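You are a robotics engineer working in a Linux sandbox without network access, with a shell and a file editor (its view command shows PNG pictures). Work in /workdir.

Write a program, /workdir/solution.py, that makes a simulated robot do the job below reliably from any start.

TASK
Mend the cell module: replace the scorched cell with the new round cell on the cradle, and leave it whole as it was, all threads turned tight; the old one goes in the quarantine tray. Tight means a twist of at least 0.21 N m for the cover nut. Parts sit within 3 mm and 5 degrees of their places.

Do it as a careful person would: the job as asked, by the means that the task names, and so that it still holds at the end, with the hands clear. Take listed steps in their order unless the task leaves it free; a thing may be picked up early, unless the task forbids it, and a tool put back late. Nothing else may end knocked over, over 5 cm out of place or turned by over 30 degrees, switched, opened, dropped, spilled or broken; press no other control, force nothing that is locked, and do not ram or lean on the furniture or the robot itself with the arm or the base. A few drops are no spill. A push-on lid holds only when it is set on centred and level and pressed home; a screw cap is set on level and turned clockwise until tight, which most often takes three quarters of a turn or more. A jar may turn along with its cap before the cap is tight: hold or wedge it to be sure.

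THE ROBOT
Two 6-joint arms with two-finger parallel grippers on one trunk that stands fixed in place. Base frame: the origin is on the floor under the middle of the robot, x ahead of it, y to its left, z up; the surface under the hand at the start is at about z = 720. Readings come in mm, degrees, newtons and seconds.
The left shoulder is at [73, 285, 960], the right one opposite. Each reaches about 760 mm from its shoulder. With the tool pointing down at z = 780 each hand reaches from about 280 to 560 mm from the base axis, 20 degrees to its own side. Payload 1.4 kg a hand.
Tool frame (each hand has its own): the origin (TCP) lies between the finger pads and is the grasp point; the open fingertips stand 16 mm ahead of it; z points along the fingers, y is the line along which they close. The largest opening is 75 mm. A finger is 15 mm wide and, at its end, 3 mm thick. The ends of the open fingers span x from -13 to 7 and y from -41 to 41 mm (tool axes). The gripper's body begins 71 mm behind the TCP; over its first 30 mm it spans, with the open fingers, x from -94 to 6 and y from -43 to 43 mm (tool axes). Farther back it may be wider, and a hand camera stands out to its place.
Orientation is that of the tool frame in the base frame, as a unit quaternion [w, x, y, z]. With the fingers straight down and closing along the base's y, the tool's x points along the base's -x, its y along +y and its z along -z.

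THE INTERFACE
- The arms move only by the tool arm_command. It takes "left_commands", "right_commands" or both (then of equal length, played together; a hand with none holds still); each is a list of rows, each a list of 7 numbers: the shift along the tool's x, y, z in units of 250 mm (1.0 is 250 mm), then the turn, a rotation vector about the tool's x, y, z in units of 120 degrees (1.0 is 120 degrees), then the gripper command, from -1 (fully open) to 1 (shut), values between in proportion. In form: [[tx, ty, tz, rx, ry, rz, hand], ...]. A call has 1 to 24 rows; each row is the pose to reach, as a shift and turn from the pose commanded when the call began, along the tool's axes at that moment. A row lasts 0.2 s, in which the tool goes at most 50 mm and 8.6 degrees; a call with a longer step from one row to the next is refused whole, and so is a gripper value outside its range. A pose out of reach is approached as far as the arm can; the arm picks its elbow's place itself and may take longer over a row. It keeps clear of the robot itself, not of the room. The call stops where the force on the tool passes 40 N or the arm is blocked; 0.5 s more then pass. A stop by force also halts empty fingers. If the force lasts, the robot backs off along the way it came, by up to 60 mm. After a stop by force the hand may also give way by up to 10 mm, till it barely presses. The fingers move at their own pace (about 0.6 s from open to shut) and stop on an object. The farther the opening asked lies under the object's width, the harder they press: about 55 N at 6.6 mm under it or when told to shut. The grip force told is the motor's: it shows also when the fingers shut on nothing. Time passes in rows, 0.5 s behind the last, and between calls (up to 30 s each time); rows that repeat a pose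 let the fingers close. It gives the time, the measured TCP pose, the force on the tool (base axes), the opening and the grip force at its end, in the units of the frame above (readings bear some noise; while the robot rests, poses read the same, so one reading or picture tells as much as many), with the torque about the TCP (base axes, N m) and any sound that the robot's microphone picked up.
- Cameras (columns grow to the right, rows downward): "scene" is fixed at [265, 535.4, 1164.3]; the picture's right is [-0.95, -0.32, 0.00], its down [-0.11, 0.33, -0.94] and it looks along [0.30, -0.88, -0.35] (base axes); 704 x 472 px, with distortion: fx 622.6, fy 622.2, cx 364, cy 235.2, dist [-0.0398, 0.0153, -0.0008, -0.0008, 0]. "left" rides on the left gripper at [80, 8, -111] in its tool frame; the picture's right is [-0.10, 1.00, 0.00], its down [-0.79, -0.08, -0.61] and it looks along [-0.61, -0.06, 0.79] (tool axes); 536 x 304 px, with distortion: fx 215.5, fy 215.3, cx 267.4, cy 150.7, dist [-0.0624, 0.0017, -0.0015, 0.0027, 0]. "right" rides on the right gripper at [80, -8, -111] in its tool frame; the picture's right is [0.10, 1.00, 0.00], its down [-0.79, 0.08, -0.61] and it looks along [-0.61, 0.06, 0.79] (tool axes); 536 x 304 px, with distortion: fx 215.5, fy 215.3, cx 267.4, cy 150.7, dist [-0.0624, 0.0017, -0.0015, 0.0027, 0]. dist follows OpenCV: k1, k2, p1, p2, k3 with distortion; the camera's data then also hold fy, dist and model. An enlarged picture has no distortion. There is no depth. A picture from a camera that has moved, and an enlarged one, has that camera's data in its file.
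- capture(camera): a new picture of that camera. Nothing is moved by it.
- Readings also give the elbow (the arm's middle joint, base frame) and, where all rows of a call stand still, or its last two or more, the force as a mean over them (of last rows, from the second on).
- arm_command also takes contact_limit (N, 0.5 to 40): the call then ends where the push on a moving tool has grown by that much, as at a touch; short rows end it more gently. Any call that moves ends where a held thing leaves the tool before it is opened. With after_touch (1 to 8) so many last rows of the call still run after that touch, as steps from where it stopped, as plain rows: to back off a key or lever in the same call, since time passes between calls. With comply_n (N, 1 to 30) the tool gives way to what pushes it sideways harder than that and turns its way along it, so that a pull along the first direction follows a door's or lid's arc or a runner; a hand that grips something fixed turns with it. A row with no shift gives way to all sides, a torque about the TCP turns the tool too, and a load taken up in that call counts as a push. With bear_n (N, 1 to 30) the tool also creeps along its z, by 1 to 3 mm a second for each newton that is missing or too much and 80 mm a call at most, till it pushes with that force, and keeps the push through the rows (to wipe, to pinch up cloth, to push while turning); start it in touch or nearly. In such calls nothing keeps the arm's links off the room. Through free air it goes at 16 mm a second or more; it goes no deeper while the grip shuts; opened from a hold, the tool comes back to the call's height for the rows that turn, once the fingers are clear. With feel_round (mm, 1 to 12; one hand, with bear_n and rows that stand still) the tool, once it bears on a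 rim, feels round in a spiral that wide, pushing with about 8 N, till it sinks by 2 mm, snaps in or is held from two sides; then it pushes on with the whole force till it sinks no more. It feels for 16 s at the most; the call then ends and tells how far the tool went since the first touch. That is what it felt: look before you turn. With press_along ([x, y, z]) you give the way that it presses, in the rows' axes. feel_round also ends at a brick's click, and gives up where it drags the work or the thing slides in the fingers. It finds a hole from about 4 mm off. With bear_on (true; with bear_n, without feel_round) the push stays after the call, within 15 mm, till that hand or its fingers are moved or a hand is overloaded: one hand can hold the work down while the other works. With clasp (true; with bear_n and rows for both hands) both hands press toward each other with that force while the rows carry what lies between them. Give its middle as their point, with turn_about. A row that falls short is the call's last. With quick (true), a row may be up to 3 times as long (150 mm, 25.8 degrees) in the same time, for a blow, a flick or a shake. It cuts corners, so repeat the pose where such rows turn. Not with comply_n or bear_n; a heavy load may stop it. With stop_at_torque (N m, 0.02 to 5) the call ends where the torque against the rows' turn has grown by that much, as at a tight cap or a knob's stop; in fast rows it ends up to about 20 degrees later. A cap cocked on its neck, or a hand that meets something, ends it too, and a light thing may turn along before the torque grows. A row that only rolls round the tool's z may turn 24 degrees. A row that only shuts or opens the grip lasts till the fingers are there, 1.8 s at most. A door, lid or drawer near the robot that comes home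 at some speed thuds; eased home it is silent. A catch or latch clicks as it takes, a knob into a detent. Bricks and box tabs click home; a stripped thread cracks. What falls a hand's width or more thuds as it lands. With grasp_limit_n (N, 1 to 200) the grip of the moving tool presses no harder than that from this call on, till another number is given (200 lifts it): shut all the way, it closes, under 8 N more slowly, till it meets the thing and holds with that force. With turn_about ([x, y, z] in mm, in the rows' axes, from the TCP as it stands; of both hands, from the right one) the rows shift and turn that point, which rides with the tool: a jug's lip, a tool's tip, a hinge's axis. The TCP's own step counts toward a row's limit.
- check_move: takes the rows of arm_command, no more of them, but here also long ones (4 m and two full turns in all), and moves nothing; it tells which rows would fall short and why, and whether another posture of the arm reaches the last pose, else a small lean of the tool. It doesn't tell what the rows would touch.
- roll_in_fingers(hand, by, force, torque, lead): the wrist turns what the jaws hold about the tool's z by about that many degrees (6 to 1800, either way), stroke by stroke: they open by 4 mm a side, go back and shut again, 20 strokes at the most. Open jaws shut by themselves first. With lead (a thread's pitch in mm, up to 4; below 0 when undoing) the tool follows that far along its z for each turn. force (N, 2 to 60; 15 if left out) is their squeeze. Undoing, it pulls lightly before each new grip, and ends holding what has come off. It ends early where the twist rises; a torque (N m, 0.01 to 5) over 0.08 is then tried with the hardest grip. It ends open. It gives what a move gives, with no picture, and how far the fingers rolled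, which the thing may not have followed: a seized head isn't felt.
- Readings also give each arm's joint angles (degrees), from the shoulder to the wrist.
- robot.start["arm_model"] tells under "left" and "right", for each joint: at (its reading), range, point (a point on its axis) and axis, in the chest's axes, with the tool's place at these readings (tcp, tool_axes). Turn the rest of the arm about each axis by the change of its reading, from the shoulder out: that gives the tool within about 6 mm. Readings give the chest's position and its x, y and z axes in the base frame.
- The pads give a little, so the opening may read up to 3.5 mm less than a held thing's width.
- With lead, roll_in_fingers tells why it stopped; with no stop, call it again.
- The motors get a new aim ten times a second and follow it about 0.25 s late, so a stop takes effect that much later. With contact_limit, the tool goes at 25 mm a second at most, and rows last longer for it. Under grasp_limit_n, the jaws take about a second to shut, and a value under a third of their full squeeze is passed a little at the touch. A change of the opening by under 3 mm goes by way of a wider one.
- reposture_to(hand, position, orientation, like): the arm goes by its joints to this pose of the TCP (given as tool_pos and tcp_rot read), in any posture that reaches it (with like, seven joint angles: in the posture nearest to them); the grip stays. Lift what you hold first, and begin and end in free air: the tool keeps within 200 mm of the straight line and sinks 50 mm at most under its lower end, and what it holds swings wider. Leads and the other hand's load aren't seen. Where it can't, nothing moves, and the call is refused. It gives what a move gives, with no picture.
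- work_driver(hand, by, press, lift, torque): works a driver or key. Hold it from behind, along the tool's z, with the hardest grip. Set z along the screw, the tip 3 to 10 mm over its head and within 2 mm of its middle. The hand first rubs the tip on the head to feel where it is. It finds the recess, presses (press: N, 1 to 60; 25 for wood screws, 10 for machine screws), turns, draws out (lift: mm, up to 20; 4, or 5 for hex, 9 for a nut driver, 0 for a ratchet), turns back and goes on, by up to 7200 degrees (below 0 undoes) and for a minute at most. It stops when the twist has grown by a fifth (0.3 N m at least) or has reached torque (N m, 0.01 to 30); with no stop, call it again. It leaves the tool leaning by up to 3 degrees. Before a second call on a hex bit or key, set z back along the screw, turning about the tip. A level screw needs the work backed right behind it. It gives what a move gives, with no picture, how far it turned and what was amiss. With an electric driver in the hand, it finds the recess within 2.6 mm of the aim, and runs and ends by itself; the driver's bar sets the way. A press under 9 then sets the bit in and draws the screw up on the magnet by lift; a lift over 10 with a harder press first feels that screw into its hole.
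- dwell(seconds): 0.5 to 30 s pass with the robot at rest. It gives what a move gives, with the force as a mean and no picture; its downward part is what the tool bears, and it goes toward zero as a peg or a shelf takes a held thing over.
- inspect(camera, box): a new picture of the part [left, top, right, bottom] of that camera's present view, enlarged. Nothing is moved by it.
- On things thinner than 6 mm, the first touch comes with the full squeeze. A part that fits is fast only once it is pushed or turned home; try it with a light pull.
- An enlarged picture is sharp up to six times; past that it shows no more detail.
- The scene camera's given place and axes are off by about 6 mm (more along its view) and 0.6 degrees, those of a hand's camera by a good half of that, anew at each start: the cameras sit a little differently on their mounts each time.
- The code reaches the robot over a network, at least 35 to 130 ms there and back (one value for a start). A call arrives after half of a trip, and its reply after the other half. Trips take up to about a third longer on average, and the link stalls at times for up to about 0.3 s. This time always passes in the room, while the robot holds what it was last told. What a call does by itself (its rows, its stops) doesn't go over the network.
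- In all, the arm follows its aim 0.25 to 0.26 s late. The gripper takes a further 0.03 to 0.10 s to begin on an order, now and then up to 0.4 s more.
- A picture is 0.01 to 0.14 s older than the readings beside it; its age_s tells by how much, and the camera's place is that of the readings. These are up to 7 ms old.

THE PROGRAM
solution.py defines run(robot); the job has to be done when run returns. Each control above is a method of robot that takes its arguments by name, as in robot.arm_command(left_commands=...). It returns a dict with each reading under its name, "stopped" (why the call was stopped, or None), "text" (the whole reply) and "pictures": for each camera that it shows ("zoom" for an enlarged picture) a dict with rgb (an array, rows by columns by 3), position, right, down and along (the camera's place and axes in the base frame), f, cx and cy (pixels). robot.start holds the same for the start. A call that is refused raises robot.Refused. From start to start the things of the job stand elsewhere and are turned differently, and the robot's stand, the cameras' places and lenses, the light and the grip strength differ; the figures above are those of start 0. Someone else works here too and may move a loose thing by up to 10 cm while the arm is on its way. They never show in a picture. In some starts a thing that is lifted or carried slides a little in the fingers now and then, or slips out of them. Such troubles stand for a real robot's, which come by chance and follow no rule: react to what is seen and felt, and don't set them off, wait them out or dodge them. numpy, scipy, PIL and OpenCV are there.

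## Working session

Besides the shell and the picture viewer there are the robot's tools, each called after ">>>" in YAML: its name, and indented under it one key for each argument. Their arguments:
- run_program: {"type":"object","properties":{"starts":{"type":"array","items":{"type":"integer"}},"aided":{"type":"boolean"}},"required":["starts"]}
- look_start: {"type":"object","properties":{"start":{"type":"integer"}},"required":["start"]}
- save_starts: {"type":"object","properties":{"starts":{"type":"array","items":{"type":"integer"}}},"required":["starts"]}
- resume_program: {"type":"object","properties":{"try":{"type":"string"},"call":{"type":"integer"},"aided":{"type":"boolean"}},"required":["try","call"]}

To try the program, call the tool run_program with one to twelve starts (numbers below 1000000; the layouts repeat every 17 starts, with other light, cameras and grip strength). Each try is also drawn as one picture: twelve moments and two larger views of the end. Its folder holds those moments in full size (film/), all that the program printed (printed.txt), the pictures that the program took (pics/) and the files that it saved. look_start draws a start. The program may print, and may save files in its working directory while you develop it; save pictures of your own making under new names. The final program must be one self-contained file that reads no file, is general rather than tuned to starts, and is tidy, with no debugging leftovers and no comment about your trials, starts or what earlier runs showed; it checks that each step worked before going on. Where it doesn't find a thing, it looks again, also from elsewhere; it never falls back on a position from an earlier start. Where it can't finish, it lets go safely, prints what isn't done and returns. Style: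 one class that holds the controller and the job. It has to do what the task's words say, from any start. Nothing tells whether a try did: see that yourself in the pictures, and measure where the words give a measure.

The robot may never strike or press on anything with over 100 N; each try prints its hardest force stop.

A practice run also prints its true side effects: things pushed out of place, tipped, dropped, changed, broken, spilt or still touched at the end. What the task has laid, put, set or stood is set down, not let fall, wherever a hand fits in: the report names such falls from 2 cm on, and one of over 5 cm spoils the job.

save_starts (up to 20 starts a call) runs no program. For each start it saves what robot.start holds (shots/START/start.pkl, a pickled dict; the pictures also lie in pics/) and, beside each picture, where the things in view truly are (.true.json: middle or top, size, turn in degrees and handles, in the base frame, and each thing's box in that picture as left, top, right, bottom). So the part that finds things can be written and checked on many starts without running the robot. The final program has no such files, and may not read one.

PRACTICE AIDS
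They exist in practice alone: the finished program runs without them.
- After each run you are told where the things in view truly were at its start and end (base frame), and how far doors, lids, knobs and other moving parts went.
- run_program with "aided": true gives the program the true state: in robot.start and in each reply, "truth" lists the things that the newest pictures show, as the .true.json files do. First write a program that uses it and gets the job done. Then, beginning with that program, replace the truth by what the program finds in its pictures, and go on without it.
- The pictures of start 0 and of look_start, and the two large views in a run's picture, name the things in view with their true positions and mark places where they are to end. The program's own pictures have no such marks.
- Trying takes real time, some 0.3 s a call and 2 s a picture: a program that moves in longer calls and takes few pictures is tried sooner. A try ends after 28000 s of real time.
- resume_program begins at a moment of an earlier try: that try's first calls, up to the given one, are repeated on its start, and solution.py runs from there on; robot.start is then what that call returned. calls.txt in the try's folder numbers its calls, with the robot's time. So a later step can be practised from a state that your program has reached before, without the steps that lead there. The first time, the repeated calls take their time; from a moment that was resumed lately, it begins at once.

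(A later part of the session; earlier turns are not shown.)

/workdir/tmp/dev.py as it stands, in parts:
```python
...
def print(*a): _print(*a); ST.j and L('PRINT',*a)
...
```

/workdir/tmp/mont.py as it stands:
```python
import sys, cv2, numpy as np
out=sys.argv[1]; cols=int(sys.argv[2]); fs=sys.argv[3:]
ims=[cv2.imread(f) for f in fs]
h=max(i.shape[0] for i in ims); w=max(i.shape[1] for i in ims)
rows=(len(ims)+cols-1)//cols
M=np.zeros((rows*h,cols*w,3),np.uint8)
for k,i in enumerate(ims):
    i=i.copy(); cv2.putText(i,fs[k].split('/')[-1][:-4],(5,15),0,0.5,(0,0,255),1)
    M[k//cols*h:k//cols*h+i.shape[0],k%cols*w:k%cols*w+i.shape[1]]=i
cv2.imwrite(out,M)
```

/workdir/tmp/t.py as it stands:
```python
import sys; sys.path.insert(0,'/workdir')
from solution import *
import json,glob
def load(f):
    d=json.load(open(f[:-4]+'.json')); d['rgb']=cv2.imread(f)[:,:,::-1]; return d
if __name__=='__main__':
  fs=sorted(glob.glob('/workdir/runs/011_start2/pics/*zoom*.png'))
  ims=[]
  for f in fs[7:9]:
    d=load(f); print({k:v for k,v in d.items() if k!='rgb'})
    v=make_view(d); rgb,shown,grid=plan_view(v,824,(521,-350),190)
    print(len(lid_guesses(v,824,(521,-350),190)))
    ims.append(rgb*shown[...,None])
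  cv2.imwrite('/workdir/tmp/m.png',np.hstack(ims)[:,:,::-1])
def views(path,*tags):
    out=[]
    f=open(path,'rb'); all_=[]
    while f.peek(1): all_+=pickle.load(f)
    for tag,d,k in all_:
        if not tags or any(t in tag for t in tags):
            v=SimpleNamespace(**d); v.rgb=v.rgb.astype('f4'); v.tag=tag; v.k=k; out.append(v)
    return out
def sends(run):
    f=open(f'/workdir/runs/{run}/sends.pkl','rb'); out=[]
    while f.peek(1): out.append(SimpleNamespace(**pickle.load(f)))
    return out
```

>>> run_program:
  starts: [0,2,8,14]
  aided: true

```text
start 0: the program ran to its end; ended at 953 s after 479 calls; force stops 0; side effects: none; picture: runs/032_start0/film.png
truly, at the start (base frame, mm): module base middle [480.0, -216.0, 776.0], turned -123.0 degrees; round cell middle [511.0, -168.0, 765.0], turned -123.0 degrees; round cell middle [470.0, -231.0, 765.0], turned -123.0 degrees; round cell middle [450.0, -263.0, 765.0], turned -123.0 degrees; round cell middle [631.0, -333.0, 741.0], turned 16.0 degrees; cell comb middle [480.0, -216.0, 798.0], turned -123.0 degrees; module cover middle [480.0, -216.0, 814.0], turned -123.0 degrees; cover nut middle [531.0, -137.0, 833.0], turned -123.0 degrees; cover nut middle [429.0, -295.0, 833.0], turned -123.0 degrees; scorched cell middle [490.0, -200.0, 765.0], turned -123.0 degrees; bin top [590.0, -23.0, 724.0], turned -162.0 degrees; quarantine tray middle [590.0, -23.0, 737.0], turned -162.0 degrees; cradle middle [631.0, -333.0, 726.0], turned -74.0 degrees
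truly, at the end (base frame, mm): module base middle [480.0, -215.0, 776.0], turned -123.0 degrees; round cell middle [511.0, -168.0, 765.0], turned -123.0 degrees; round cell middle [469.0, -231.0, 765.0], turned -123.0 degrees; round cell middle [449.0, -262.0, 765.0], turned -123.0 degrees; round cell middle [630.0, -334.0, 741.0], turned 17.0 degrees; cell comb middle [419.0, 136.0, 726.0], turned -103.0 degrees; module cover middle [419.0, 136.0, 742.0], turned -103.0 degrees; cover nut middle [423.0, -65.0, 729.0], turned -19.0 degrees; cover nut middle [383.0, -386.0, 729.0], turned -44.0 degrees; scorched cell middle [596.0, -22.0, 759.0], turned -158.0 degrees; bin top [592.0, -22.0, 724.0], turned -162.0 degrees; cradle middle [630.0, -334.0, 726.0], turned -74.0 degrees
Trouble with fitting the new cell: the new cell could not be picked up
Trouble with fitting the new cell: the new cell could not be picked up
Trouble with fitting the new cell: the new cell could not be picked up
FAILED stage 6 from call 265 at 479

start 2: the program ran to its end; ended at 868 s after 485 calls; force stops 0; side effects: rw comb is still touched; rw cover is still touched; picture: runs/032_start2/film.png
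truly, at the start (base frame, mm): module base middle [518.0, -346.0, 776.0], turned -101.0 degrees; round cell middle [529.0, -291.0, 765.0], turned -101.0 degrees; round cell middle [515.0, -365.0, 765.0], turned -101.0 degrees; round cell middle [508.0, -401.0, 765.0], turned -101.0 degrees; round cell middle [675.0, -348.0, 741.0], turned 23.0 degrees; cell comb middle [518.0, -346.0, 798.0], turned -101.0 degrees; module cover middle [518.0, -346.0, 814.0], turned -101.0 degrees; cover nut middle [536.0, -254.0, 833.0], turned -101.0 degrees; cover nut middle [501.0, -439.0, 833.0], turned -101.0 degrees; scorched cell middle [522.0, -328.0, 765.0], turned -101.0 degrees; bin top [458.0, -9.0, 724.0], turned 20.0 degrees; quarantine tray middle [458.0, -9.0, 737.0], turned 20.0 degrees
truly, at the end (base frame, mm): module base middle [515.0, -343.0, 776.0], turned -100.0 degrees; round cell middle [525.0, -288.0, 765.0], turned -100.0 degrees; round cell middle [511.0, -362.0, 765.0], turned -100.0 degrees; round cell middle [504.0, -399.0, 765.0], turned -100.0 degrees; round cell middle [517.0, -324.0, 765.0], turned -39.0 degrees; cell comb middle [515.0, -343.0, 816.0], turned -101.0 degrees; module cover middle [514.0, -343.0, 832.0], turned -101.0 degrees; cover nut middle [425.0, -203.0, 729.0], turned 29.0 degrees; cover nut middle [449.0, -526.0, 729.0], turned -9.0 degrees; scorched cell middle [457.0, -12.0, 759.0], turned 120.0 degrees; bin top [458.0, -9.0, 724.0], turned 20.0 degrees; cradle middle [675.0, -348.0, 726.0], turned -67.0 degrees; quarantine tray middle [458.0, -9.0, 737.0], turned 20.0 degrees; leaflet middle [768.0, -34.0, 853.0], turned -106.0 degrees
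Trouble with putting the scorched cell in the tray: the old cell is nowhere to be seen
Trouble with putting the lid back: the lid does not go home
Trouble with putting the lid back: the lid does not go home
Trouble with putting the lid back: the lid does not go home
FAILED stage 7 from call 362 at 485

start 8: the program ran to its end; ended at 543 s after 233 calls; force stops 0; side effects: rw nut1 is still touched; picture: runs/032_start8/film.png
truly, at the start (base frame, mm): module base middle [517.0, 73.0, 776.0], turned -67.0 degrees; round cell middle [495.0, 124.0, 765.0], turned -67.0 degrees; round cell middle [525.0, 55.0, 765.0], turned -67.0 degrees; round cell middle [539.0, 21.0, 765.0], turned -67.0 degrees; round cell middle [670.0, -166.0, 741.0], turned 3.0 degrees; cell comb middle [517.0, 73.0, 798.0], turned -67.0 degrees; module cover middle [517.0, 73.0, 814.0], turned -67.0 degrees; cover nut middle [481.0, 159.0, 833.0], turned -67.0 degrees; cover nut middle [554.0, -14.0, 833.0], turned -67.0 degrees; scorched cell middle [510.0, 90.0, 765.0], turned -67.0 degrees; bin top [671.0, 211.0, 724.0], turned 101.0 degrees; cradle middle [670.0, -166.0, 726.0], turned -87.0 degrees
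truly, at the end (base frame, mm): module base middle [518.0, 73.0, 776.0], turned -66.0 degrees; round cell middle [495.0, 124.0, 765.0], turned -66.0 degrees; round cell middle [525.0, 56.0, 765.0], turned -66.0 degrees; round cell middle [541.0, 21.0, 765.0], turned -66.0 degrees; round cell middle [670.0, -166.0, 741.0], turned 3.0 degrees; cell comb middle [519.0, 72.0, 798.0], turned -66.0 degrees; module cover middle [519.0, 72.0, 814.0], turned -66.0 degrees; cover nut middle [448.0, 257.0, 729.0], turned 41.0 degrees; cover nut middle [544.0, -17.0, 874.0], turned 34.0 degrees; scorched cell middle [510.0, 90.0, 765.0], turned -66.0 degrees; bin top [671.0, 211.0, 724.0], turned 101.0 degrees; cradle middle [670.0, -166.0, 726.0], turned -87.0 degrees; quarantine tray middle [671.0, 211.0, 737.0], turned 101.0 degrees; leaflet middle [862.0, 91.0, 853.0], turned -85.0 degrees
Trouble with taking the right nut off: the fingers missed the right nut
Trouble with taking the right nut off: there is no free spot for the right nut
Trouble with taking the right nut off: there is no free spot for the right nut
FAILED stage 2 from call 118 at 233

start 14: the program ran to its end; ended at 942 s after 474 calls; force stops 0; side effects: none; picture: runs/032_start14/film.png
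truly, at the start (base frame, mm): module base middle [462.0, -28.0, 776.0], turned -94.0 degrees; round cell middle [466.0, 28.0, 765.0], turned -94.0 degrees; round cell middle [460.0, -46.0, 765.0], turned -94.0 degrees; round cell middle [457.0, -84.0, 765.0], turned -94.0 degrees; round cell middle [672.0, 64.0, 741.0], turned 48.0 degrees; cell comb middle [462.0, -28.0, 798.0], turned -94.0 degrees; module cover middle [462.0, -28.0, 814.0], turned -94.0 degrees; cover nut middle [469.0, 66.0, 833.0], turned -94.0 degrees; cover nut middle [455.0, -121.0, 833.0], turned -94.0 degrees; scorched cell middle [463.0, -9.0, 765.0], turned -94.0 degrees; bin top [356.0, 238.0, 724.0], turned -60.0 degrees; quarantine tray middle [356.0, 238.0, 737.0], turned -60.0 degrees; leaflet middle [564.0, 331.0, 853.0], turned -45.0 degrees
truly, at the end (base frame, mm): module base middle [459.0, -26.0, 776.0], turned -93.0 degrees; round cell middle [362.0, -49.0, 736.0], turned 0.0 degrees; round cell middle [458.0, -44.0, 765.0], turned -93.0 degrees; round cell middle [456.0, -82.0, 765.0], turned -93.0 degrees; round cell middle [672.0, 64.0, 741.0], turned 48.0 degrees; cell comb middle [585.0, -243.0, 726.0], turned -92.0 degrees; module cover middle [585.0, -243.0, 742.0], turned -92.0 degrees; cover nut middle [333.0, 56.0, 729.0], turned -16.0 degrees; cover nut middle [509.0, -220.0, 729.0], turned -22.0 degrees; scorched cell middle [356.0, 242.0, 759.0], turned -159.0 degrees; bin top [356.0, 238.0, 724.0], turned -60.0 degrees; leaflet middle [564.0, 331.0, 853.0], turned -45.0 degrees; quarantine tray middle [356.0, 238.0, 737.0], turned -60.0 degrees
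Trouble with putting the scorched cell in the tray: the old cell is nowhere to be seen
Trouble with fitting the new cell: the new cell could not be picked up
Trouble with fitting the new cell: the new cell could not be picked up
Trouble with fitting the new cell: the new cell could not be picked up
FAILED stage 6 from call 274 at 474
```

```bash
cd /workdir; sed -n '/===== 4/,$p' runs/032_start0/log.txt | cut -c1-175 | head -50;  echo; sed -n '/===== 5/,/===== 6/p' runs/032_start14/log.txt | cut -c1-175; sed -n '/===== 6/,$p' runs/032_start14/log.txt | cut -c1-175 | head -24
```

```text
233 503s  ===== 4 finding the scorched cell
236 510s  examine R module = <478.0 -229.3 720.9 h-125.4 z(0.01 -0.01)> [0.85 501] T[480.0, -215.0, 776.0] y-123.0 t0 (1)
236 510s  ===== 5 putting the scorched cell in the tray
236 510s  plan old cell [24] [60] = plan R G(-30 w32) <609.1 -56.4 759.0 h15.8 z(0.00 -0.00)> final True legs 1  (0)
236 510s  take> R old cell G(-30 w32)
239 517s   examine R module = <478.2 -227.9 720.4 h-125.1 z(-0.00 -0.01)> [0.84 396] T[480.0, -215.0, 776.0] y-123.0 t0 (1)
241 520s   settle R = True err[-0.4  0.4  0.1] [-0.2 -0.1  0.1] (1)
246 526s   settle R = False err[-0.8  1.1 -0.5] [-0.2 -0.3  0.3] (4)
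247 527s   close R old cell G(-30 w32) = None gap 31.7 55 (1)
251 533s   check_hold R = True [0.99 147] mid[ 7.9  0.3 22.8] ax[ 0.49 -0.01  0.87] gap 31.7 model[ 485.2 -214.3  843.9] T[486.0, -199.0, 842.0] y-123.0 t179 (1)
251 533s  take = True  (15)
251 533s  hover> R <609.1 -56.4 759.0 h15.8 z(0.00 -0.00)>
253 538s   check_hold R = True [0.99 146] mid[ 8.6  0.5 22.4] ax[ 0.49 -0.    0.87] gap 31.3 model[606.  -55.3 806.8] T[601.0, -36.0, 805.0] y-158.0 t179 (1)
253 538s  hover = <609.1 -56.4 759.0 h-164.2 z(0.00 -0.00)>  (2)
254 538s  examine R tray = <596.6 -40.8 720.1 h16.4 z(0.00 -0.00)> [0.94 60] T[590.0, -23.0, 737.0] y-162.0 t0 (1)
254 538s  set_down> R <596.6 -40.8 759.0 h-163.6 z(0.00 -0.00)>
257 543s   settle R = False err[-1.7  0.2 -3. ] [-0.2  0.3  0. ] (2)
260 547s   lower R = 1.0 err[1.7 2.3 1. ] F[3.5 3.1 6. ] (3)
260 547s   release> R
265 553s   examine R old cell = <599.0 -38.8 761.6 h-0.0 z(0.01 0.01)> [0.99 186] T[596.0, -22.0, 759.0] y-158.0 t180 (1)
265 553s  ===== 6 fitting the new cell
265 553s  plan new cell [1] [60] = plan R G(40 w32) <500.0 -450.0 755.0 h0.0 z(0.00 -0.00)> final False legs 2  (0)
265 553s  take> R new cell G(40 w32)
269 561s   examine R new cell = None [0.98 147] T[631.0, -333.0, 741.0] y16.0 t90 (1)
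269 561s   search> new cell
273 567s    examine R new cell 40 = <621.3 -353.4 744.2 h104.7 z(0.25 -0.97)> [0.90 133] T[631.0, -333.0, 741.0] y16.0 t90 (1)
273 567s  take = False  (8)
273 567s  plan new cell [1] [60] = plan R G(40 w32) <500.0 -450.0 755.0 h0.0 z(0.00 -0.00)> final False legs 2  (0)
273 567s  take> R new cell G(40 w32)
276 575s   examine R new cell = None [0.90 134] T[631.0, -333.0, 741.0] y16.0 t90 (1)
276 575s   search> new cell
280 581s    examine R new cell 40 = <618.8 -353.6 747.0 h-75.2 z(0.25 -0.97)> [0.92 133] T[631.0, -333.0, 741.0] y16.0 t90 (1)
280 581s  take = False  (7)
280 581s  plan new cell [1] [60] = plan R G(40 w32) <500.0 -450.0 755.0 h0.0 z(0.00 -0.00)> final False legs 2  (0)
280 581s  take> R new cell G(40 w32)
284 590s   examine R new cell = None [0.91 135] T[631.0, -333.0, 741.0] y16.0 t90 (1)
284 590s   search> new cell
289 598s    examine R new cell 40 = <620.6 -354.5 744.3 h104.8 z(0.25 -0.97)> [0.87 137] T[631.0, -333.0, 741.0] y16.0 t90 (1)
289 598s  take = False  (9)
289 598s  plan new cell [1] [60] = plan R G(40 w32) <500.0 -450.0 755.0 h0.0 z(0.00 -0.00)> final False legs 2  (0)
289 598s  take> R new cell G(40 w32)
292 606s   examine R new cell = None [0.97 144] T[631.0, -333.0, 741.0] y16.0 t90 (1)
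292 606s   search> new cell
297 613s    examine R new cell 40 = <620.0 -353.7 745.8 h-75.6 z(0.25 -0.97)> [0.87 136] T[631.0, -333.0, 741.0] y16.0 t90 (1)
297 613s  take = False  (8)
297 613s  plan new cell [1] [60] = plan R G(40 w32) <500.0 -450.0 755.0 h0.0 z(0.00 -0.00)> final False legs 2  (0)
297 613s  take> R new cell G(40 w32)
300 620s   examine R new cell = None [0.93 137] T[631.0, -333.0, 741.0] y16.0 t90 (1)
300 620s   search> new cell
305 628s    examine R new cell 40 = <620.2 -353.1 744.0 h104.7 z(0.25 -0.97)> [0.89 140] T[631.0, -333.0, 741.0] y16.0 t90 (1)

226 516s  ===== 5 putting the scorched cell in the tray
226 516s  plan old cell [24] [60] = plan L G(0 w32) <354.8 255.6 759.0 h119.1 z(0.00 0.00)> final True legs 1  (0)
226 516s  take> L old cell G(0 w32)
230 528s   examine L module = <451.2 -31.6 718.3 h-94.3 z(0.01 0.02)> [0.95 494] T[459.0, -26.0, 776.0] y-93.0 t0 (1)
232 531s   settle L = True err[0.6 1.1 0.1] [-0.1 -0.1  0.1] (1)
233 533s   settle L = True err[ 0.2 -0.5 -0.6] [ 0.1  0.1 -0.1] (0)
234 534s   close L old cell G(0 w32) = None gap 31.3 54 (1)
238 540s   check_hold L = True [0.95 134] mid[-1.3 -0.2 28.3] ax[-0.01  0.01  1.  ] gap 31.3 model[454.7 -12.  841.7] T[461.0, -9.0, 842.0] y-93.0 t179 (1)
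238 540s  take = True  (12)
238 540s  hover> L <354.8 255.6 759.0 h119.1 z(0.00 0.00)>
240 545s   check_hold L = True [0.90 126] mid[-0.9 -0.5 28. ] ax[-0.02  0.01  1.  ] gap 31.3 model[352.7 256.  807.5] T[360.0, 258.0, 808.0] y-160.0 t180 (1)
240 545s  hover = <354.8 255.6 759.0 h-160.9 z(0.00 0.00)>  (2)
241 545s  examine L tray = <348.7 237.2 717.1 h119.4 z(0.00 0.00)> [0.94 90] T[356.0, 238.0, 737.0] y-60.0 t0 (1)
241 545s  set_down> L <348.8 237.3 759.0 h-160.6 z(0.00 0.00)>
242 549s   settle L = True err[-0.3  1.1  0.8] [ 0.   0.1 -0.1] (0)
245 553s   lower L = -0.2 err[-0.2  1.8 -0.2] F[-0.1  0.8  7.9] (3)
245 553s   release> L
250 559s   examine L old cell = None [0.96 168] T[356.0, 242.0, 759.0] y-159.0 t180 (1)
250 559s   search> old cell
268 590s  PRINT Trouble with putting the scorched cell in the tray: the old cell is nowhere to be seen
268 590s  recover>
272 594s   look_over_module>
274 597s    examine R module = <454.8 -27.4 719.1 h-93.7 z(0.01 -0.00)> [0.98 476] T[459.0, -26.0, 776.0] y-93.0 t0 (1)
274 597s  ===== 6 fitting the new cell
274 597s  ===== 6 fitting the new cell
274 597s  plan new cell [1] [60] = plan L G(40 w32) <350.0 -50.0 755.0 h0.0 z(0.00 -0.00)> final False legs 2  (0)
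274 597s  take> L new cell G(40 w32)
279 610s   examine L new cell = None [0.98 147] T[672.0, 64.0, 741.0] y48.0 t90 (1)
279 610s   search> new cell
284 617s    examine L new cell 40 = <451.1 35.5 758.8 h0.0 z(0.00 -0.00)> [0.95 71] T[463.0, 30.0, 765.0] y-93.0 t0 (1)
284 617s  take = False  (10)
284 617s  plan new cell [1] [60] = plan R G(125 w32) <300.0 -50.0 736.0 h120.0 z(-0.50 0.87)> final False legs 3  (0)
284 617s  take> R new cell G(125 w32)
288 626s   examine R new cell = None [0.91 32] T[463.0, 30.0, 765.0] y-93.0 t0 (1)
288 626s   search> new cell
293 633s    examine R new cell 40 = <455.3 24.1 761.9 h0.0 z(-0.01 0.00)> [0.98 47] T[463.0, 30.0, 765.0] y-93.0 t0 (1)
293 633s  take = False  (9)
293 633s  plan new cell [1] [60] = plan R G(118 w32) <350.0 -50.0 736.0 h90.0 z(0.00 1.00)> final False legs 3  (0)
293 633s  take> R new cell G(118 w32)
297 643s   examine R new cell = <455.4 25.1 764.8 h-0.0 z(0.01 0.00)> [0.96 97] T[463.0, 30.0, 765.0] y-93.0 t0 (1)
298 644s   settle R = True err[ 0.7  0.7 -0.1] [ 0.3 -0.1  0.2] (0)
299 646s   settle R = True err[-0.   1.3  0.1] [ 0.2 -0.   0.3] (0)
300 647s   close R new cell G(118 w32) = None gap 31.3 54 (1)
304 654s   check_hold R = True [0.90 90] mid[-0.1  0.5 10.8] ax[-0.88  0.   -0.47] gap 31.3 model[452.8  25.8 842.9] T[461.0, 29.0, 842.0] y-93.0 t0 (1)
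304 654s  take = True  (11)
304 654s  hover> R <350.0 -50.0 736.0 h90.0 z(0.00 1.00)>
307 661s   check_hold R = True [0.85 84] mid[-0.2  0.4 10.9] ax[-0.88 -0.   -0.48] gap 31.3 model[349.7 -49.9 764.5] T[358.0, -49.0, 761.0] y-1.0 t90 (1)
307 661s  hover = <350.0 -50.0 736.0 h-0.0 z(0.00 1.00)>  (3)
```

```bash
cd /workdir; python3 tmp/mont.py m.png 2 runs/032_start0/v269* runs/032_start14/v279* runs/032_start14/v250* runs/032_start0/v273*; sed -n '/===== 6/,$p' runs/032_start2/log.txt | cut -c1-175 | head -84
```

```text
271 553s  ===== 6 fitting the new cell
271 553s  plan new cell [1] [60] = plan R G(-90 w32) <350.0 -200.0 736.0 h-90.0 z(-0.00 -1.00)> final False legs 3  (0)
271 553s  take> R new cell G(-90 w32)
274 560s   examine R new cell = <677.2 -345.7 741.2 h-71.0 z(0.39 -0.92)> [0.99 180] T[675.0, -348.0, 741.0] y23.0 t90 (1)
279 567s   settle R = False err[-5.4  2.3 -7.5] [ 0.1  0.9 -0.4] (4)
282 571s   settle R = True err[ 0.1 -1.1  0.7] [-0.   0.2 -0.1] (2)
283 572s   close R new cell G(-90 w32) = None gap 31.2 51 (1)
287 576s   check_hold R = True [0.95 124] mid[-4.9 -0.5 11. ] ax[ 1.   -0.    0.01] gap 31.2 model[ 676.8 -346.1  768.6] T[673.0, -348.0, 768.0] y24.0 t90 (1)
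287 576s  take = True  (16)
287 576s  hover> R <350.0 -200.0 736.0 h-90.0 z(-0.00 -1.00)>
290 583s   check_hold R = True [0.98 130] mid[-5.1 -0.7 13.6] ax[ 1.    0.   -0.02] gap 31.0 model[ 351.  -199.9  764.1] T[349.0, -200.0, 763.0] y-173.0 t89 (1)
290 583s  hover = <350.0 -200.0 736.0 h180.0 z(-0.00 -1.00)>  (3)
290 583s  set_down> R <350.0 -200.0 736.0 h180.0 z(-0.00 -1.00)>
291 585s   settle R = True err[-2.4 -1.2  0.8] [-0.2  0.6 -0.1] (0)
293 588s   lower R = 1.6 err[-1.1 -0.6  1.6] F[1.7 0.2 7.3] (2)
293 588s   release> R
298 594s   examine R new cell = <347.6 -201.2 738.2 h-90.0 z(0.00 -1.00)> [0.96 175] T[348.0, -201.0, 736.0] y180.0 t90 (1)
298 594s  plan new cell [1] [60] = plan R G(-55 w32) <500.0 -150.0 755.0 h0.0 z(0.00 -0.00)> final False legs 2  (0)
298 594s  take> R new cell G(-55 w32)
301 599s   examine R new cell = <347.4 -198.7 741.0 h90.0 z(-0.00 -1.00)> [0.96 149] T[348.0, -201.0, 736.0] y180.0 t90 (1)
303 602s   settle R = True err[1.2 0.6 0.1] [ 0.3 -0.3 -0. ] (1)
308 608s   settle R = False err[-1.6 -1.1  0.3] [-0.1  0.4  0.2] (4)
309 609s   close R new cell G(-55 w32) = None gap 31.2 51 (1)
313 613s   check_hold R = True [0.95 99] mid[ 4.7  0.1 16.6] ax[ 0.81 -0.    0.58] gap 31.2 model[ 344.6 -200.7  769. ] T[345.0, -202.0, 764.0] y179.0 t90 (1)
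313 613s  take = True  (15)
313 613s  hover> R <500.0 -150.0 755.0 h0.0 z(0.00 -0.00)>
316 621s   check_hold R = True [1.00 105] mid[ 4.7 -0.3 18.4] ax[0.78 0.   0.63] gap 31.0 model[ 499.3 -149.1  782.4] T[503.0, -154.0, 781.0] y-9.0 t180 (1)
316 621s  hover = <500.0 -150.0 755.0 h-20.0 z(0.00 -0.00)>  (3)
316 621s  set_down> R <500.0 -150.0 755.0 h-20.0 z(0.00 -0.00)>
317 623s   settle R = True err[-0.9  0.1  0.2] [-0.2  0.1  0.3] (0)
319 626s   lower R = 2.3 err[3.  2.2 2.5] F[-1.9 -0.2  4.5] (2)
319 626s   release> R
324 632s   examine R new cell = <506.3 -148.4 755.8 h0.0 z(-0.02 0.01)> [0.89 138] T[506.0, -152.0, 755.0] y-9.0 t180 (1)
324 632s  plan new cell [1] [60] = plan R G(0 w32) <519.7 -321.8 765.0 h-99.4 z(-0.00 0.00)> final True legs 1  (0)
324 632s  take> R new cell G(0 w32)
328 642s   examine R new cell = <505.7 -149.7 756.2 h-0.0 z(-0.00 -0.00)> [0.97 171] T[506.0, -152.0, 755.0] y-9.0 t180 (1)
331 646s   settle R = True err[-0.5  0.5 -0.8] [-0.1  0.  -0.1] (2)
336 652s   settle R = False err[0.9 1.  0.9] [-0.  -0.1 -0. ] (4)
337 653s   close R new cell G(0 w32) = None gap 31.4 52 (1)
341 657s   check_hold R = True [0.98 136] mid[-2.7 -0.  31.3] ax[-0.01  0.01  1.  ] gap 31.4 model[ 506.4 -149.6  785.2] T[506.0, -152.0, 784.0] y-9.0 t179 (1)
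341 657s  take = True  (17)
341 657s  hover> R <519.7 -321.8 765.0 h-99.4 z(-0.00 0.00)>
343 662s   check_hold R = True [0.99 138] mid[-2.2 -0.1 31.3] ax[-0.01  0.01  1.  ] gap 31.4 model[ 519.1 -322.7  844.2] T[518.0, -323.0, 844.0] y-39.0 t180 (1)
343 662s  hover = <519.7 -321.8 765.0 h-29.4 z(-0.00 0.00)>  (2)
344 662s  examine R module = <515.8 -342.1 720.2 h-99.4 z(0.01 0.01)> [0.80 226] T[515.0, -343.0, 776.0] y-100.0 t0 (1)
344 662s  mate> R <519.2 -323.1 764.9 h-29.4 z(-0.01 -0.01)> 16.0 [-0.  0. 35.]
352 673s   settle R = False err[-0.7  0.4 -0.5] [-0.   0.2  0.1] (7)
354 676s   lower R 4 = -4.3 err[-0.1  0.6 -4.3] F[-8.7 -0.1 -0.2] (2)
357 680s   lower R = 1.1 err[-0.  -0.2  1.1] F[-0.2  0.8  5.9] (3)
357 680s  release> R
362 686s  examine R module = <516.2 -342.3 721.1 h-99.4 z(0.01 0.01)> [0.86 474] T[515.0, -343.0, 776.0] y-100.0 t0 (1)
362 686s  ===== 7 putting the lid back
362 686s  plan lid [1] [20] = plan R G(-175 w54) <516.7 -341.3 720.0 h-99.4 z(0.00 0.00)> final True legs 1  (0)
362 686s  take> R lid G(-175 w54)
366 697s   examine R lid = <401.1 -374.5 649.0 h-98.4 z(-0.00 0.01)> [1.00 217] T[398.0, -376.0, 742.0] y-99.0 t0 (1)
370 702s   settle R = True err[-0.8  0.1 -0.5] [0.1 0.1 0. ] (3)
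374 708s   settle R = True err[0.  0.5 0.8] [0.1 0.1 0.1] (3)
375 709s   close R lid G(-175 w54) = None gap 53.8 51 (1)
379 713s   check_hold R = True [1.00 152] mid[-2.3 -0.   2.6] ax[ 0.09  0.   -1.  ] gap 53.8 model[ 400.1 -372.1  768.8] T[397.0, -375.0, 772.0] y-99.0 t0 (1)
379 713s  take = True  (17)
379 713s  hover> R <516.7 -341.3 720.0 h-99.4 z(0.00 0.00)> [-64.13  10.61  -0.  ]
381 716s   check_hold R = True [1.00 151] mid[-2.3  0.2  2. ] ax[ 0.09 -0.   -1.  ] gap 53.8 model[ 454.  -330.8  858.6] T[451.0, -335.0, 862.0] y-100.0 t0 (1)
381 716s  hover = <516.7 -341.3 720.0 h-99.4 z(0.00 0.00)>  (2)
382 716s  examine R module = <516.7 -341.3 720.4 h-100.1 z(0.00 0.02)> [0.92 227] T[515.0, -343.0, 776.0] y-100.0 t0 (1)
383 719s  mate> R <516.7 -341.3 720.4 h-100.1 z(0.00 0.02)> 40.0 [ 0.  0. 72.]
388 724s   settle R = True err[ 0.2 -0.2  0.3] [ 0.3 -0.2  0. ] (4)
390 727s   lower R 4 = 5.0 err[-0.6  0.1  5. ] F[-0.1  0.3  3.2] (2)
392 730s   settle R = True err[-0.  -0.3  0.7] [ 0.2 -0.  -0.1] (1)
394 733s   lower R 4 = 2.5 err[-0.8  0.   2.5] F[ 3.6 -0.7  2.9] (2)
395 736s   lower R = 7.1 err[0.3 1.  7.1] F[1.1 0.5 1.7] (1)
395 736s  PRINT Trouble with putting the lid back: the lid does not go home
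395 736s  recover>
399 741s   put_aside> R
399 741s    hover> R <400.0 -375.0 648.0 h-100.1 z(0.00 0.00)>
401 745s     check_hold R = True [1.00 145] mid[-2.3  0.1  2.5] ax[ 0.17 -0.   -0.99] gap 53.8 model[ 401.6 -374.   767.9] T[398.0, -376.0, 772.0] y-101.0 t4 (1)
401 745s    hover = <400.0 -375.0 648.0 h-100.1 z(-0.00 -0.00)>  (2)
401 745s    set_down> R <400.0 -375.0 648.0 h-100.1 z(-0.00 -0.00)>
402 747s     settle R = True err[0.3 0.8 2.2] [-0.1  0.2  0.2] (0)
405 751s     lower R = 0.4 err[-0.9  0.7  0.4] F[ 0.2 -0.3  7.1] (3)
405 751s     release> R
410 757s     examine R lid = <398.6 -374.1 648.7 h-100.1 z(0.00 0.00)> [1.00 216] T[398.0, -376.0, 742.0] y-101.0 t0 (1)
410 757s   look_over_module>
412 762s    examine R module = <516.6 -340.3 719.6 h-99.5 z(-0.00 0.00)> [0.92 518] T[515.0, -343.0, 776.0] y-100.0 t0 (1)
412 762s  plan lid [1] [20] = plan R G(-175 w54) <516.4 -340.1 720.0 h-99.5 z(0.00 0.00)> final True legs 1  (0)
```

View /workdir/m.png

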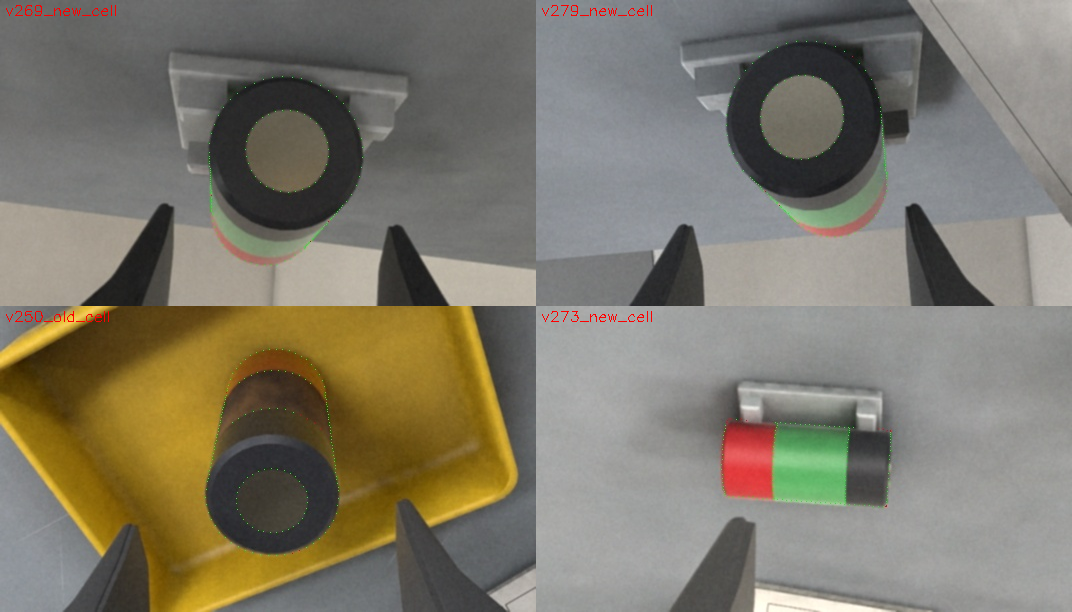

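```bash
cd /workdir; sed -n '/===== 7/,$p' runs/032_start2/log.txt | cut -c1-175 | tail -n +38 | grep -E "lower|settle|check_hold|examine|mate"; ls runs/032_start2/film | head -20; python3 -c "
import json;d=json.load(open('shots/2/pics/000_scene.true.json')) if __import__('os').path.exists('shots/2/pics/000_scene.true.json') else None
print([ (t['name'],t.get('size')) for t in (d if isinstance(d,list) else d['things'])] if d else None)"; sed -n '/===== 2/,$p' runs/032_start8/log.txt | cut -c1-175 | grep -B12 -A8 "missed"
```

```text
424 779s   check_hold R = True [1.00 151] mid[-1.3  0.3  3.2] ax[ 0.09 -0.   -1.  ] gap 53.8 model[ 400.7 -373.2  767.8] T[398.0, -376.0, 771.0] y-101.0 t0 (1)
426 782s   check_hold R = True [1.00 151] mid[-1.1 -0.   3.2] ax[ 0.09 -0.   -1.  ] gap 53.8 model[ 452.3 -330.1  857. ] T[450.0, -335.0, 861.0] y-100.0 t0 (1)
427 782s  examine R module = <516.7 -342.2 720.0 h-100.3 z(0.00 0.04)> [0.93 253] T[515.0, -343.0, 776.0] y-100.0 t0 (1)
428 786s  mate> R <516.7 -342.2 720.0 h-100.3 z(0.00 0.04)> 40.0 [ 0.  0. 72.]
436 794s   settle R = False err[-0.8  0.4 -0.3] [ 0.5 -0.2 -0. ] (7)
438 797s   lower R 4 = 3.7 err[-0.7 -0.4  3.7] F[-6.4  1.4  1.8] (2)
441 801s   settle R = True err[ 0.5 -0.2  0.8] [ 0.3 -0.3 -0.1] (2)
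443 804s   lower R 4 = 3.5 err[-1.2 -0.1  3.5] F[ 3.7 -0.1  3.1] (2)
444 807s   lower R = 12.2 err[ 1.2  0.1 12.2] F[ 0.4 -1.2  4.6] (1)
450 816s     check_hold R = True [1.00 146] mid[-0.8  0.4  3.2] ax[ 0.17  0.   -0.98] gap 53.8 model[ 404.2 -374.5  768.8] T[400.0, -378.0, 773.0] y-101.0 t5 (1)
451 818s     settle R = True err[-0.1 -0.1  2.1] [-0.5  0.1  0.3] (0)
454 822s     lower R = 0.3 err[-1.   0.2  0.3] F[-2.5  0.2  6.9] (3)
459 828s     examine R lid = <397.7 -375.5 648.6 h-100.3 z(0.00 0.00)> [1.00 216] T[396.0, -377.0, 742.0] y-101.0 t0 (1)
461 833s    examine R module = <516.6 -341.1 719.7 h-99.7 z(-0.00 0.00)> [0.98 548] T[515.0, -343.0, 776.0] y-100.0 t0 (1)
464 839s   examine R lid = <399.1 -376.2 648.8 h-100.3 z(0.00 0.01)> [1.00 216] T[396.0, -377.0, 742.0] y-101.0 t0 (1)
466 842s   settle R = True err[ 0.3 -1.4  0.7] [-0.   0.  -0.2] (1)
469 846s   settle R = True err[-1.3  0.1 -0.7] [-0.1 -0.2  0. ] (2)
474 851s   check_hold R = True [1.00 150] mid[-1.2  0.   1.6] ax[ 0.09  0.   -1.  ] gap 53.9 model[ 399.  -374.2  769.4] T[396.0, -377.0, 773.0] y-100.0 t0 (1)
476 854s   check_hold R = True [1.00 150] mid[-1.4 -0.1  1.7] ax[ 0.08  0.   -1.  ] gap 53.9 model[ 451.7 -330.1  857.3] T[449.0, -334.0, 861.0] y-100.0 t0 (1)
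477 854s  examine R module = <516.6 -342.0 719.8 h-100.4 z(0.00 0.03)> [0.90 236] T[515.0, -343.0, 776.0] y-100.0 t0 (1)
478 857s  mate> R <516.6 -342.0 719.8 h-100.4 z(0.00 0.03)> 40.0 [ 0.  0. 72.]
482 861s   settle R = True err[-0.6 -0.  -0.7] [ 0.5  0.  -0.2] (3)
484 864s   lower R 4 = 3.0 err[-1.8 -0.7  2.9] F[3.7 0.  3.4] (2)
485 868s   lower R = 18.0 err[ 0.7  0.3 18. ] F[ 1.2 -2.5  6.1] (1)
00_0s.png
01_32s.png
02_80s.png
03_108s.png
04_157s.png
05_202s.png
06_291s.png
07_366s.png
08_503s.png
09_621s.png
10_812s.png
11_868s.png
[('module base', [220.0, 72.0, 112.0]), ('round cell', [32.0, 32.0, 70.0]), ('round cell', [32.0, 32.0, 70.0]), ('round cell', [32.0, 32.0, 70.0]), ('round cell', [32.0, 32.0, 70.0]), ('cell comb', [220.0, 54.0, 12.0]), ('module cover', [220.0, 54.0, 20.0]), ('cover nut', [28.0, 27.0, 18.0]), ('cover nut', [28.0, 27.0, 18.0]), ('scorched cell', [32.0, 32.0, 70.0]), ('bin', [124.0, 94.0]), ('quarantine tray', [130.0, 100.0, 35.0])]
138 353s  close R right nut G(144 w27) = None gap 25.9 55 (1)
139 356s  sweep w(R 36 -31..89 r1.33) 89.4 = None err[-0.4 -1.  -2.2] J3 39 F[-16.  -4.   1.] Mz -0.08 M[517.0, 72.0, 776.0] y-67.0 N[554.0, -14.0, 835.0] y51.0 (1)
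140 359s  sweep w(R 36 -31..89 r1.33) -30.6 42.0 = None err[-0.3  1.1  0.8] J3 38 F[-10. -11.  -1.] Mz 0.09 M[517.0, 73.0, 776.0] y-66.0 N[554.0, -14.0, 835.0] y50.0 (1)
140 359s  settle R = True err[-0.3  1.   0.9] [0.3 0.2 0.2] (0)
141 361s  close R right nut G(144 w27) = None gap 26.3 55 (1)
142 364s  sweep w(R 36 -31..89 r1.67) 89.4 = None err[-0.1 -1.  -0.2] J3 38 F[-9. -2. -0.] Mz -0.11 M[516.0, 72.0, 776.0] y-66.0 N[554.0, -14.0, 835.0] y168.0 (1)
143 367s  sweep w(R 36 -31..89 r1.67) -30.6 42.0 = None err[ 0.  -0.7 -1.7] J3 38 F[-12.  -9.  -2.] Mz 0.07 M[517.0, 73.0, 776.0] y-66.0 N[554.0, -14.0, 835.0] y169.0 (1)
143 367s  settle R = True err[ 0.2 -0.8 -1.6] [0.1 0.4 0.2] (0)
144 368s  close R right nut G(144 w27) = None gap 26.6 55 (1)
145 371s  sweep w(R 36 -31..89 r2.00) 89.4 = None err[ 0.6  0.9 -1.3] J3 38 F[-16.  -4.  -0.] Mz -0.11 M[517.0, 72.0, 776.0] y-66.0 N[554.0, -14.0, 835.0] y-73.0 (1)
146 375s  sweep w(R 36 -31..89 r2.00) -30.6 42.0 = None err[-2.1  0.8 -3.1] J3 39 F[-12. -11.  -1.] Mz 0.08 M[517.0, 73.0, 776.0] y-66.0 N[554.0, -14.0, 835.0] y-70.0 (1)
149 378s  settle R = False err[ 4.6  2.2 11.7] [ 1.2 -1.1 -0.2] (3)
150 380s  PRINT Trouble with taking the right nut off: the fingers missed the right nut
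150 380s  recover>
155 386s   look_over_module>
158 394s    examine L module = <514.4 62.1 719.9 h-67.8 z(0.00 0.00)> [0.88 463] T[517.0, 73.0, 776.0] y-66.0 t0 (1)
159 394s    measure ns right nut [3] = fit(0.84 59 <549.4 -22.7 826.6 h-67.8 z(0.00 -0.00)>)  (0)
159 394s  strokes right nut = w(R 36 -31..89 r2.00)  (0)
163 404s  examine R module = <513.3 62.0 718.8 h-67.4 z(0.01 -0.00)> [0.88 396] T[517.0, 73.0, 776.0] y-66.0 t0 (1)
165 410s  sweep w(R 36 -31..89 r2.00) -30.7 42.0 = None err[-1.6  1.4 -1.9] J3 38 F[-9. -8. -2.] Mz 0.08 M[517.0, 73.0, 776.0] y-66.0 N[554.0, -14.0, 835.0] y-70.0 (1)
167 412s  settle R = True err[-0.9  1.3 -1.2] [0.1 0.5 0. ] (2)
```

```bash
cd /workdir; python3 - <<'EOF'
import cv2,numpy as np
a=cv2.imread('runs/032_start2/v427_module.jpg'); b=cv2.imread('runs/032_start2/film/11_868s.png'); print(b.shape)
f=cv2.imread('runs/032_start2/film.png'); print(f.shape)
cv2.imwrite('m.png',np.vstack([cv2.resize(a,None,fx=2,fy=2,interpolation=cv2.INTER_CUBIC),cv2.resize(f[-f.shape[0]*2//5:],(1072,int(1072*f.shape[0]*2/5/f.shape[1])))]))
EOF
cd tmp; python3 - <<'EOF'
from t import *
for d in sends('/workdir/runs/032_start8'):
    if 146<=d['call']<=149: print(d['call'],'before',d['before'],'aim-b',d['aims'][-1]-d['before'],'moved',d['after']-d['before'],'aim0-b',d['aim0']-d['before'])
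print(d['lag'])
EOF
```

```text
(400, 640, 3)
(1000, 1280, 3)Traceback (most recent call last):
  File "<stdin>", line 2, in <module>
  File "/workdir/tmp/t.py", line 24, in sends
    f=open(f'/workdir/runs/{run}/sends.pkl','rb'); out=[]
FileNotFoundError: [Errno 2] No such file or directory: '/workdir/runs//workdir/runs/032_start8/sends.pkl'
```

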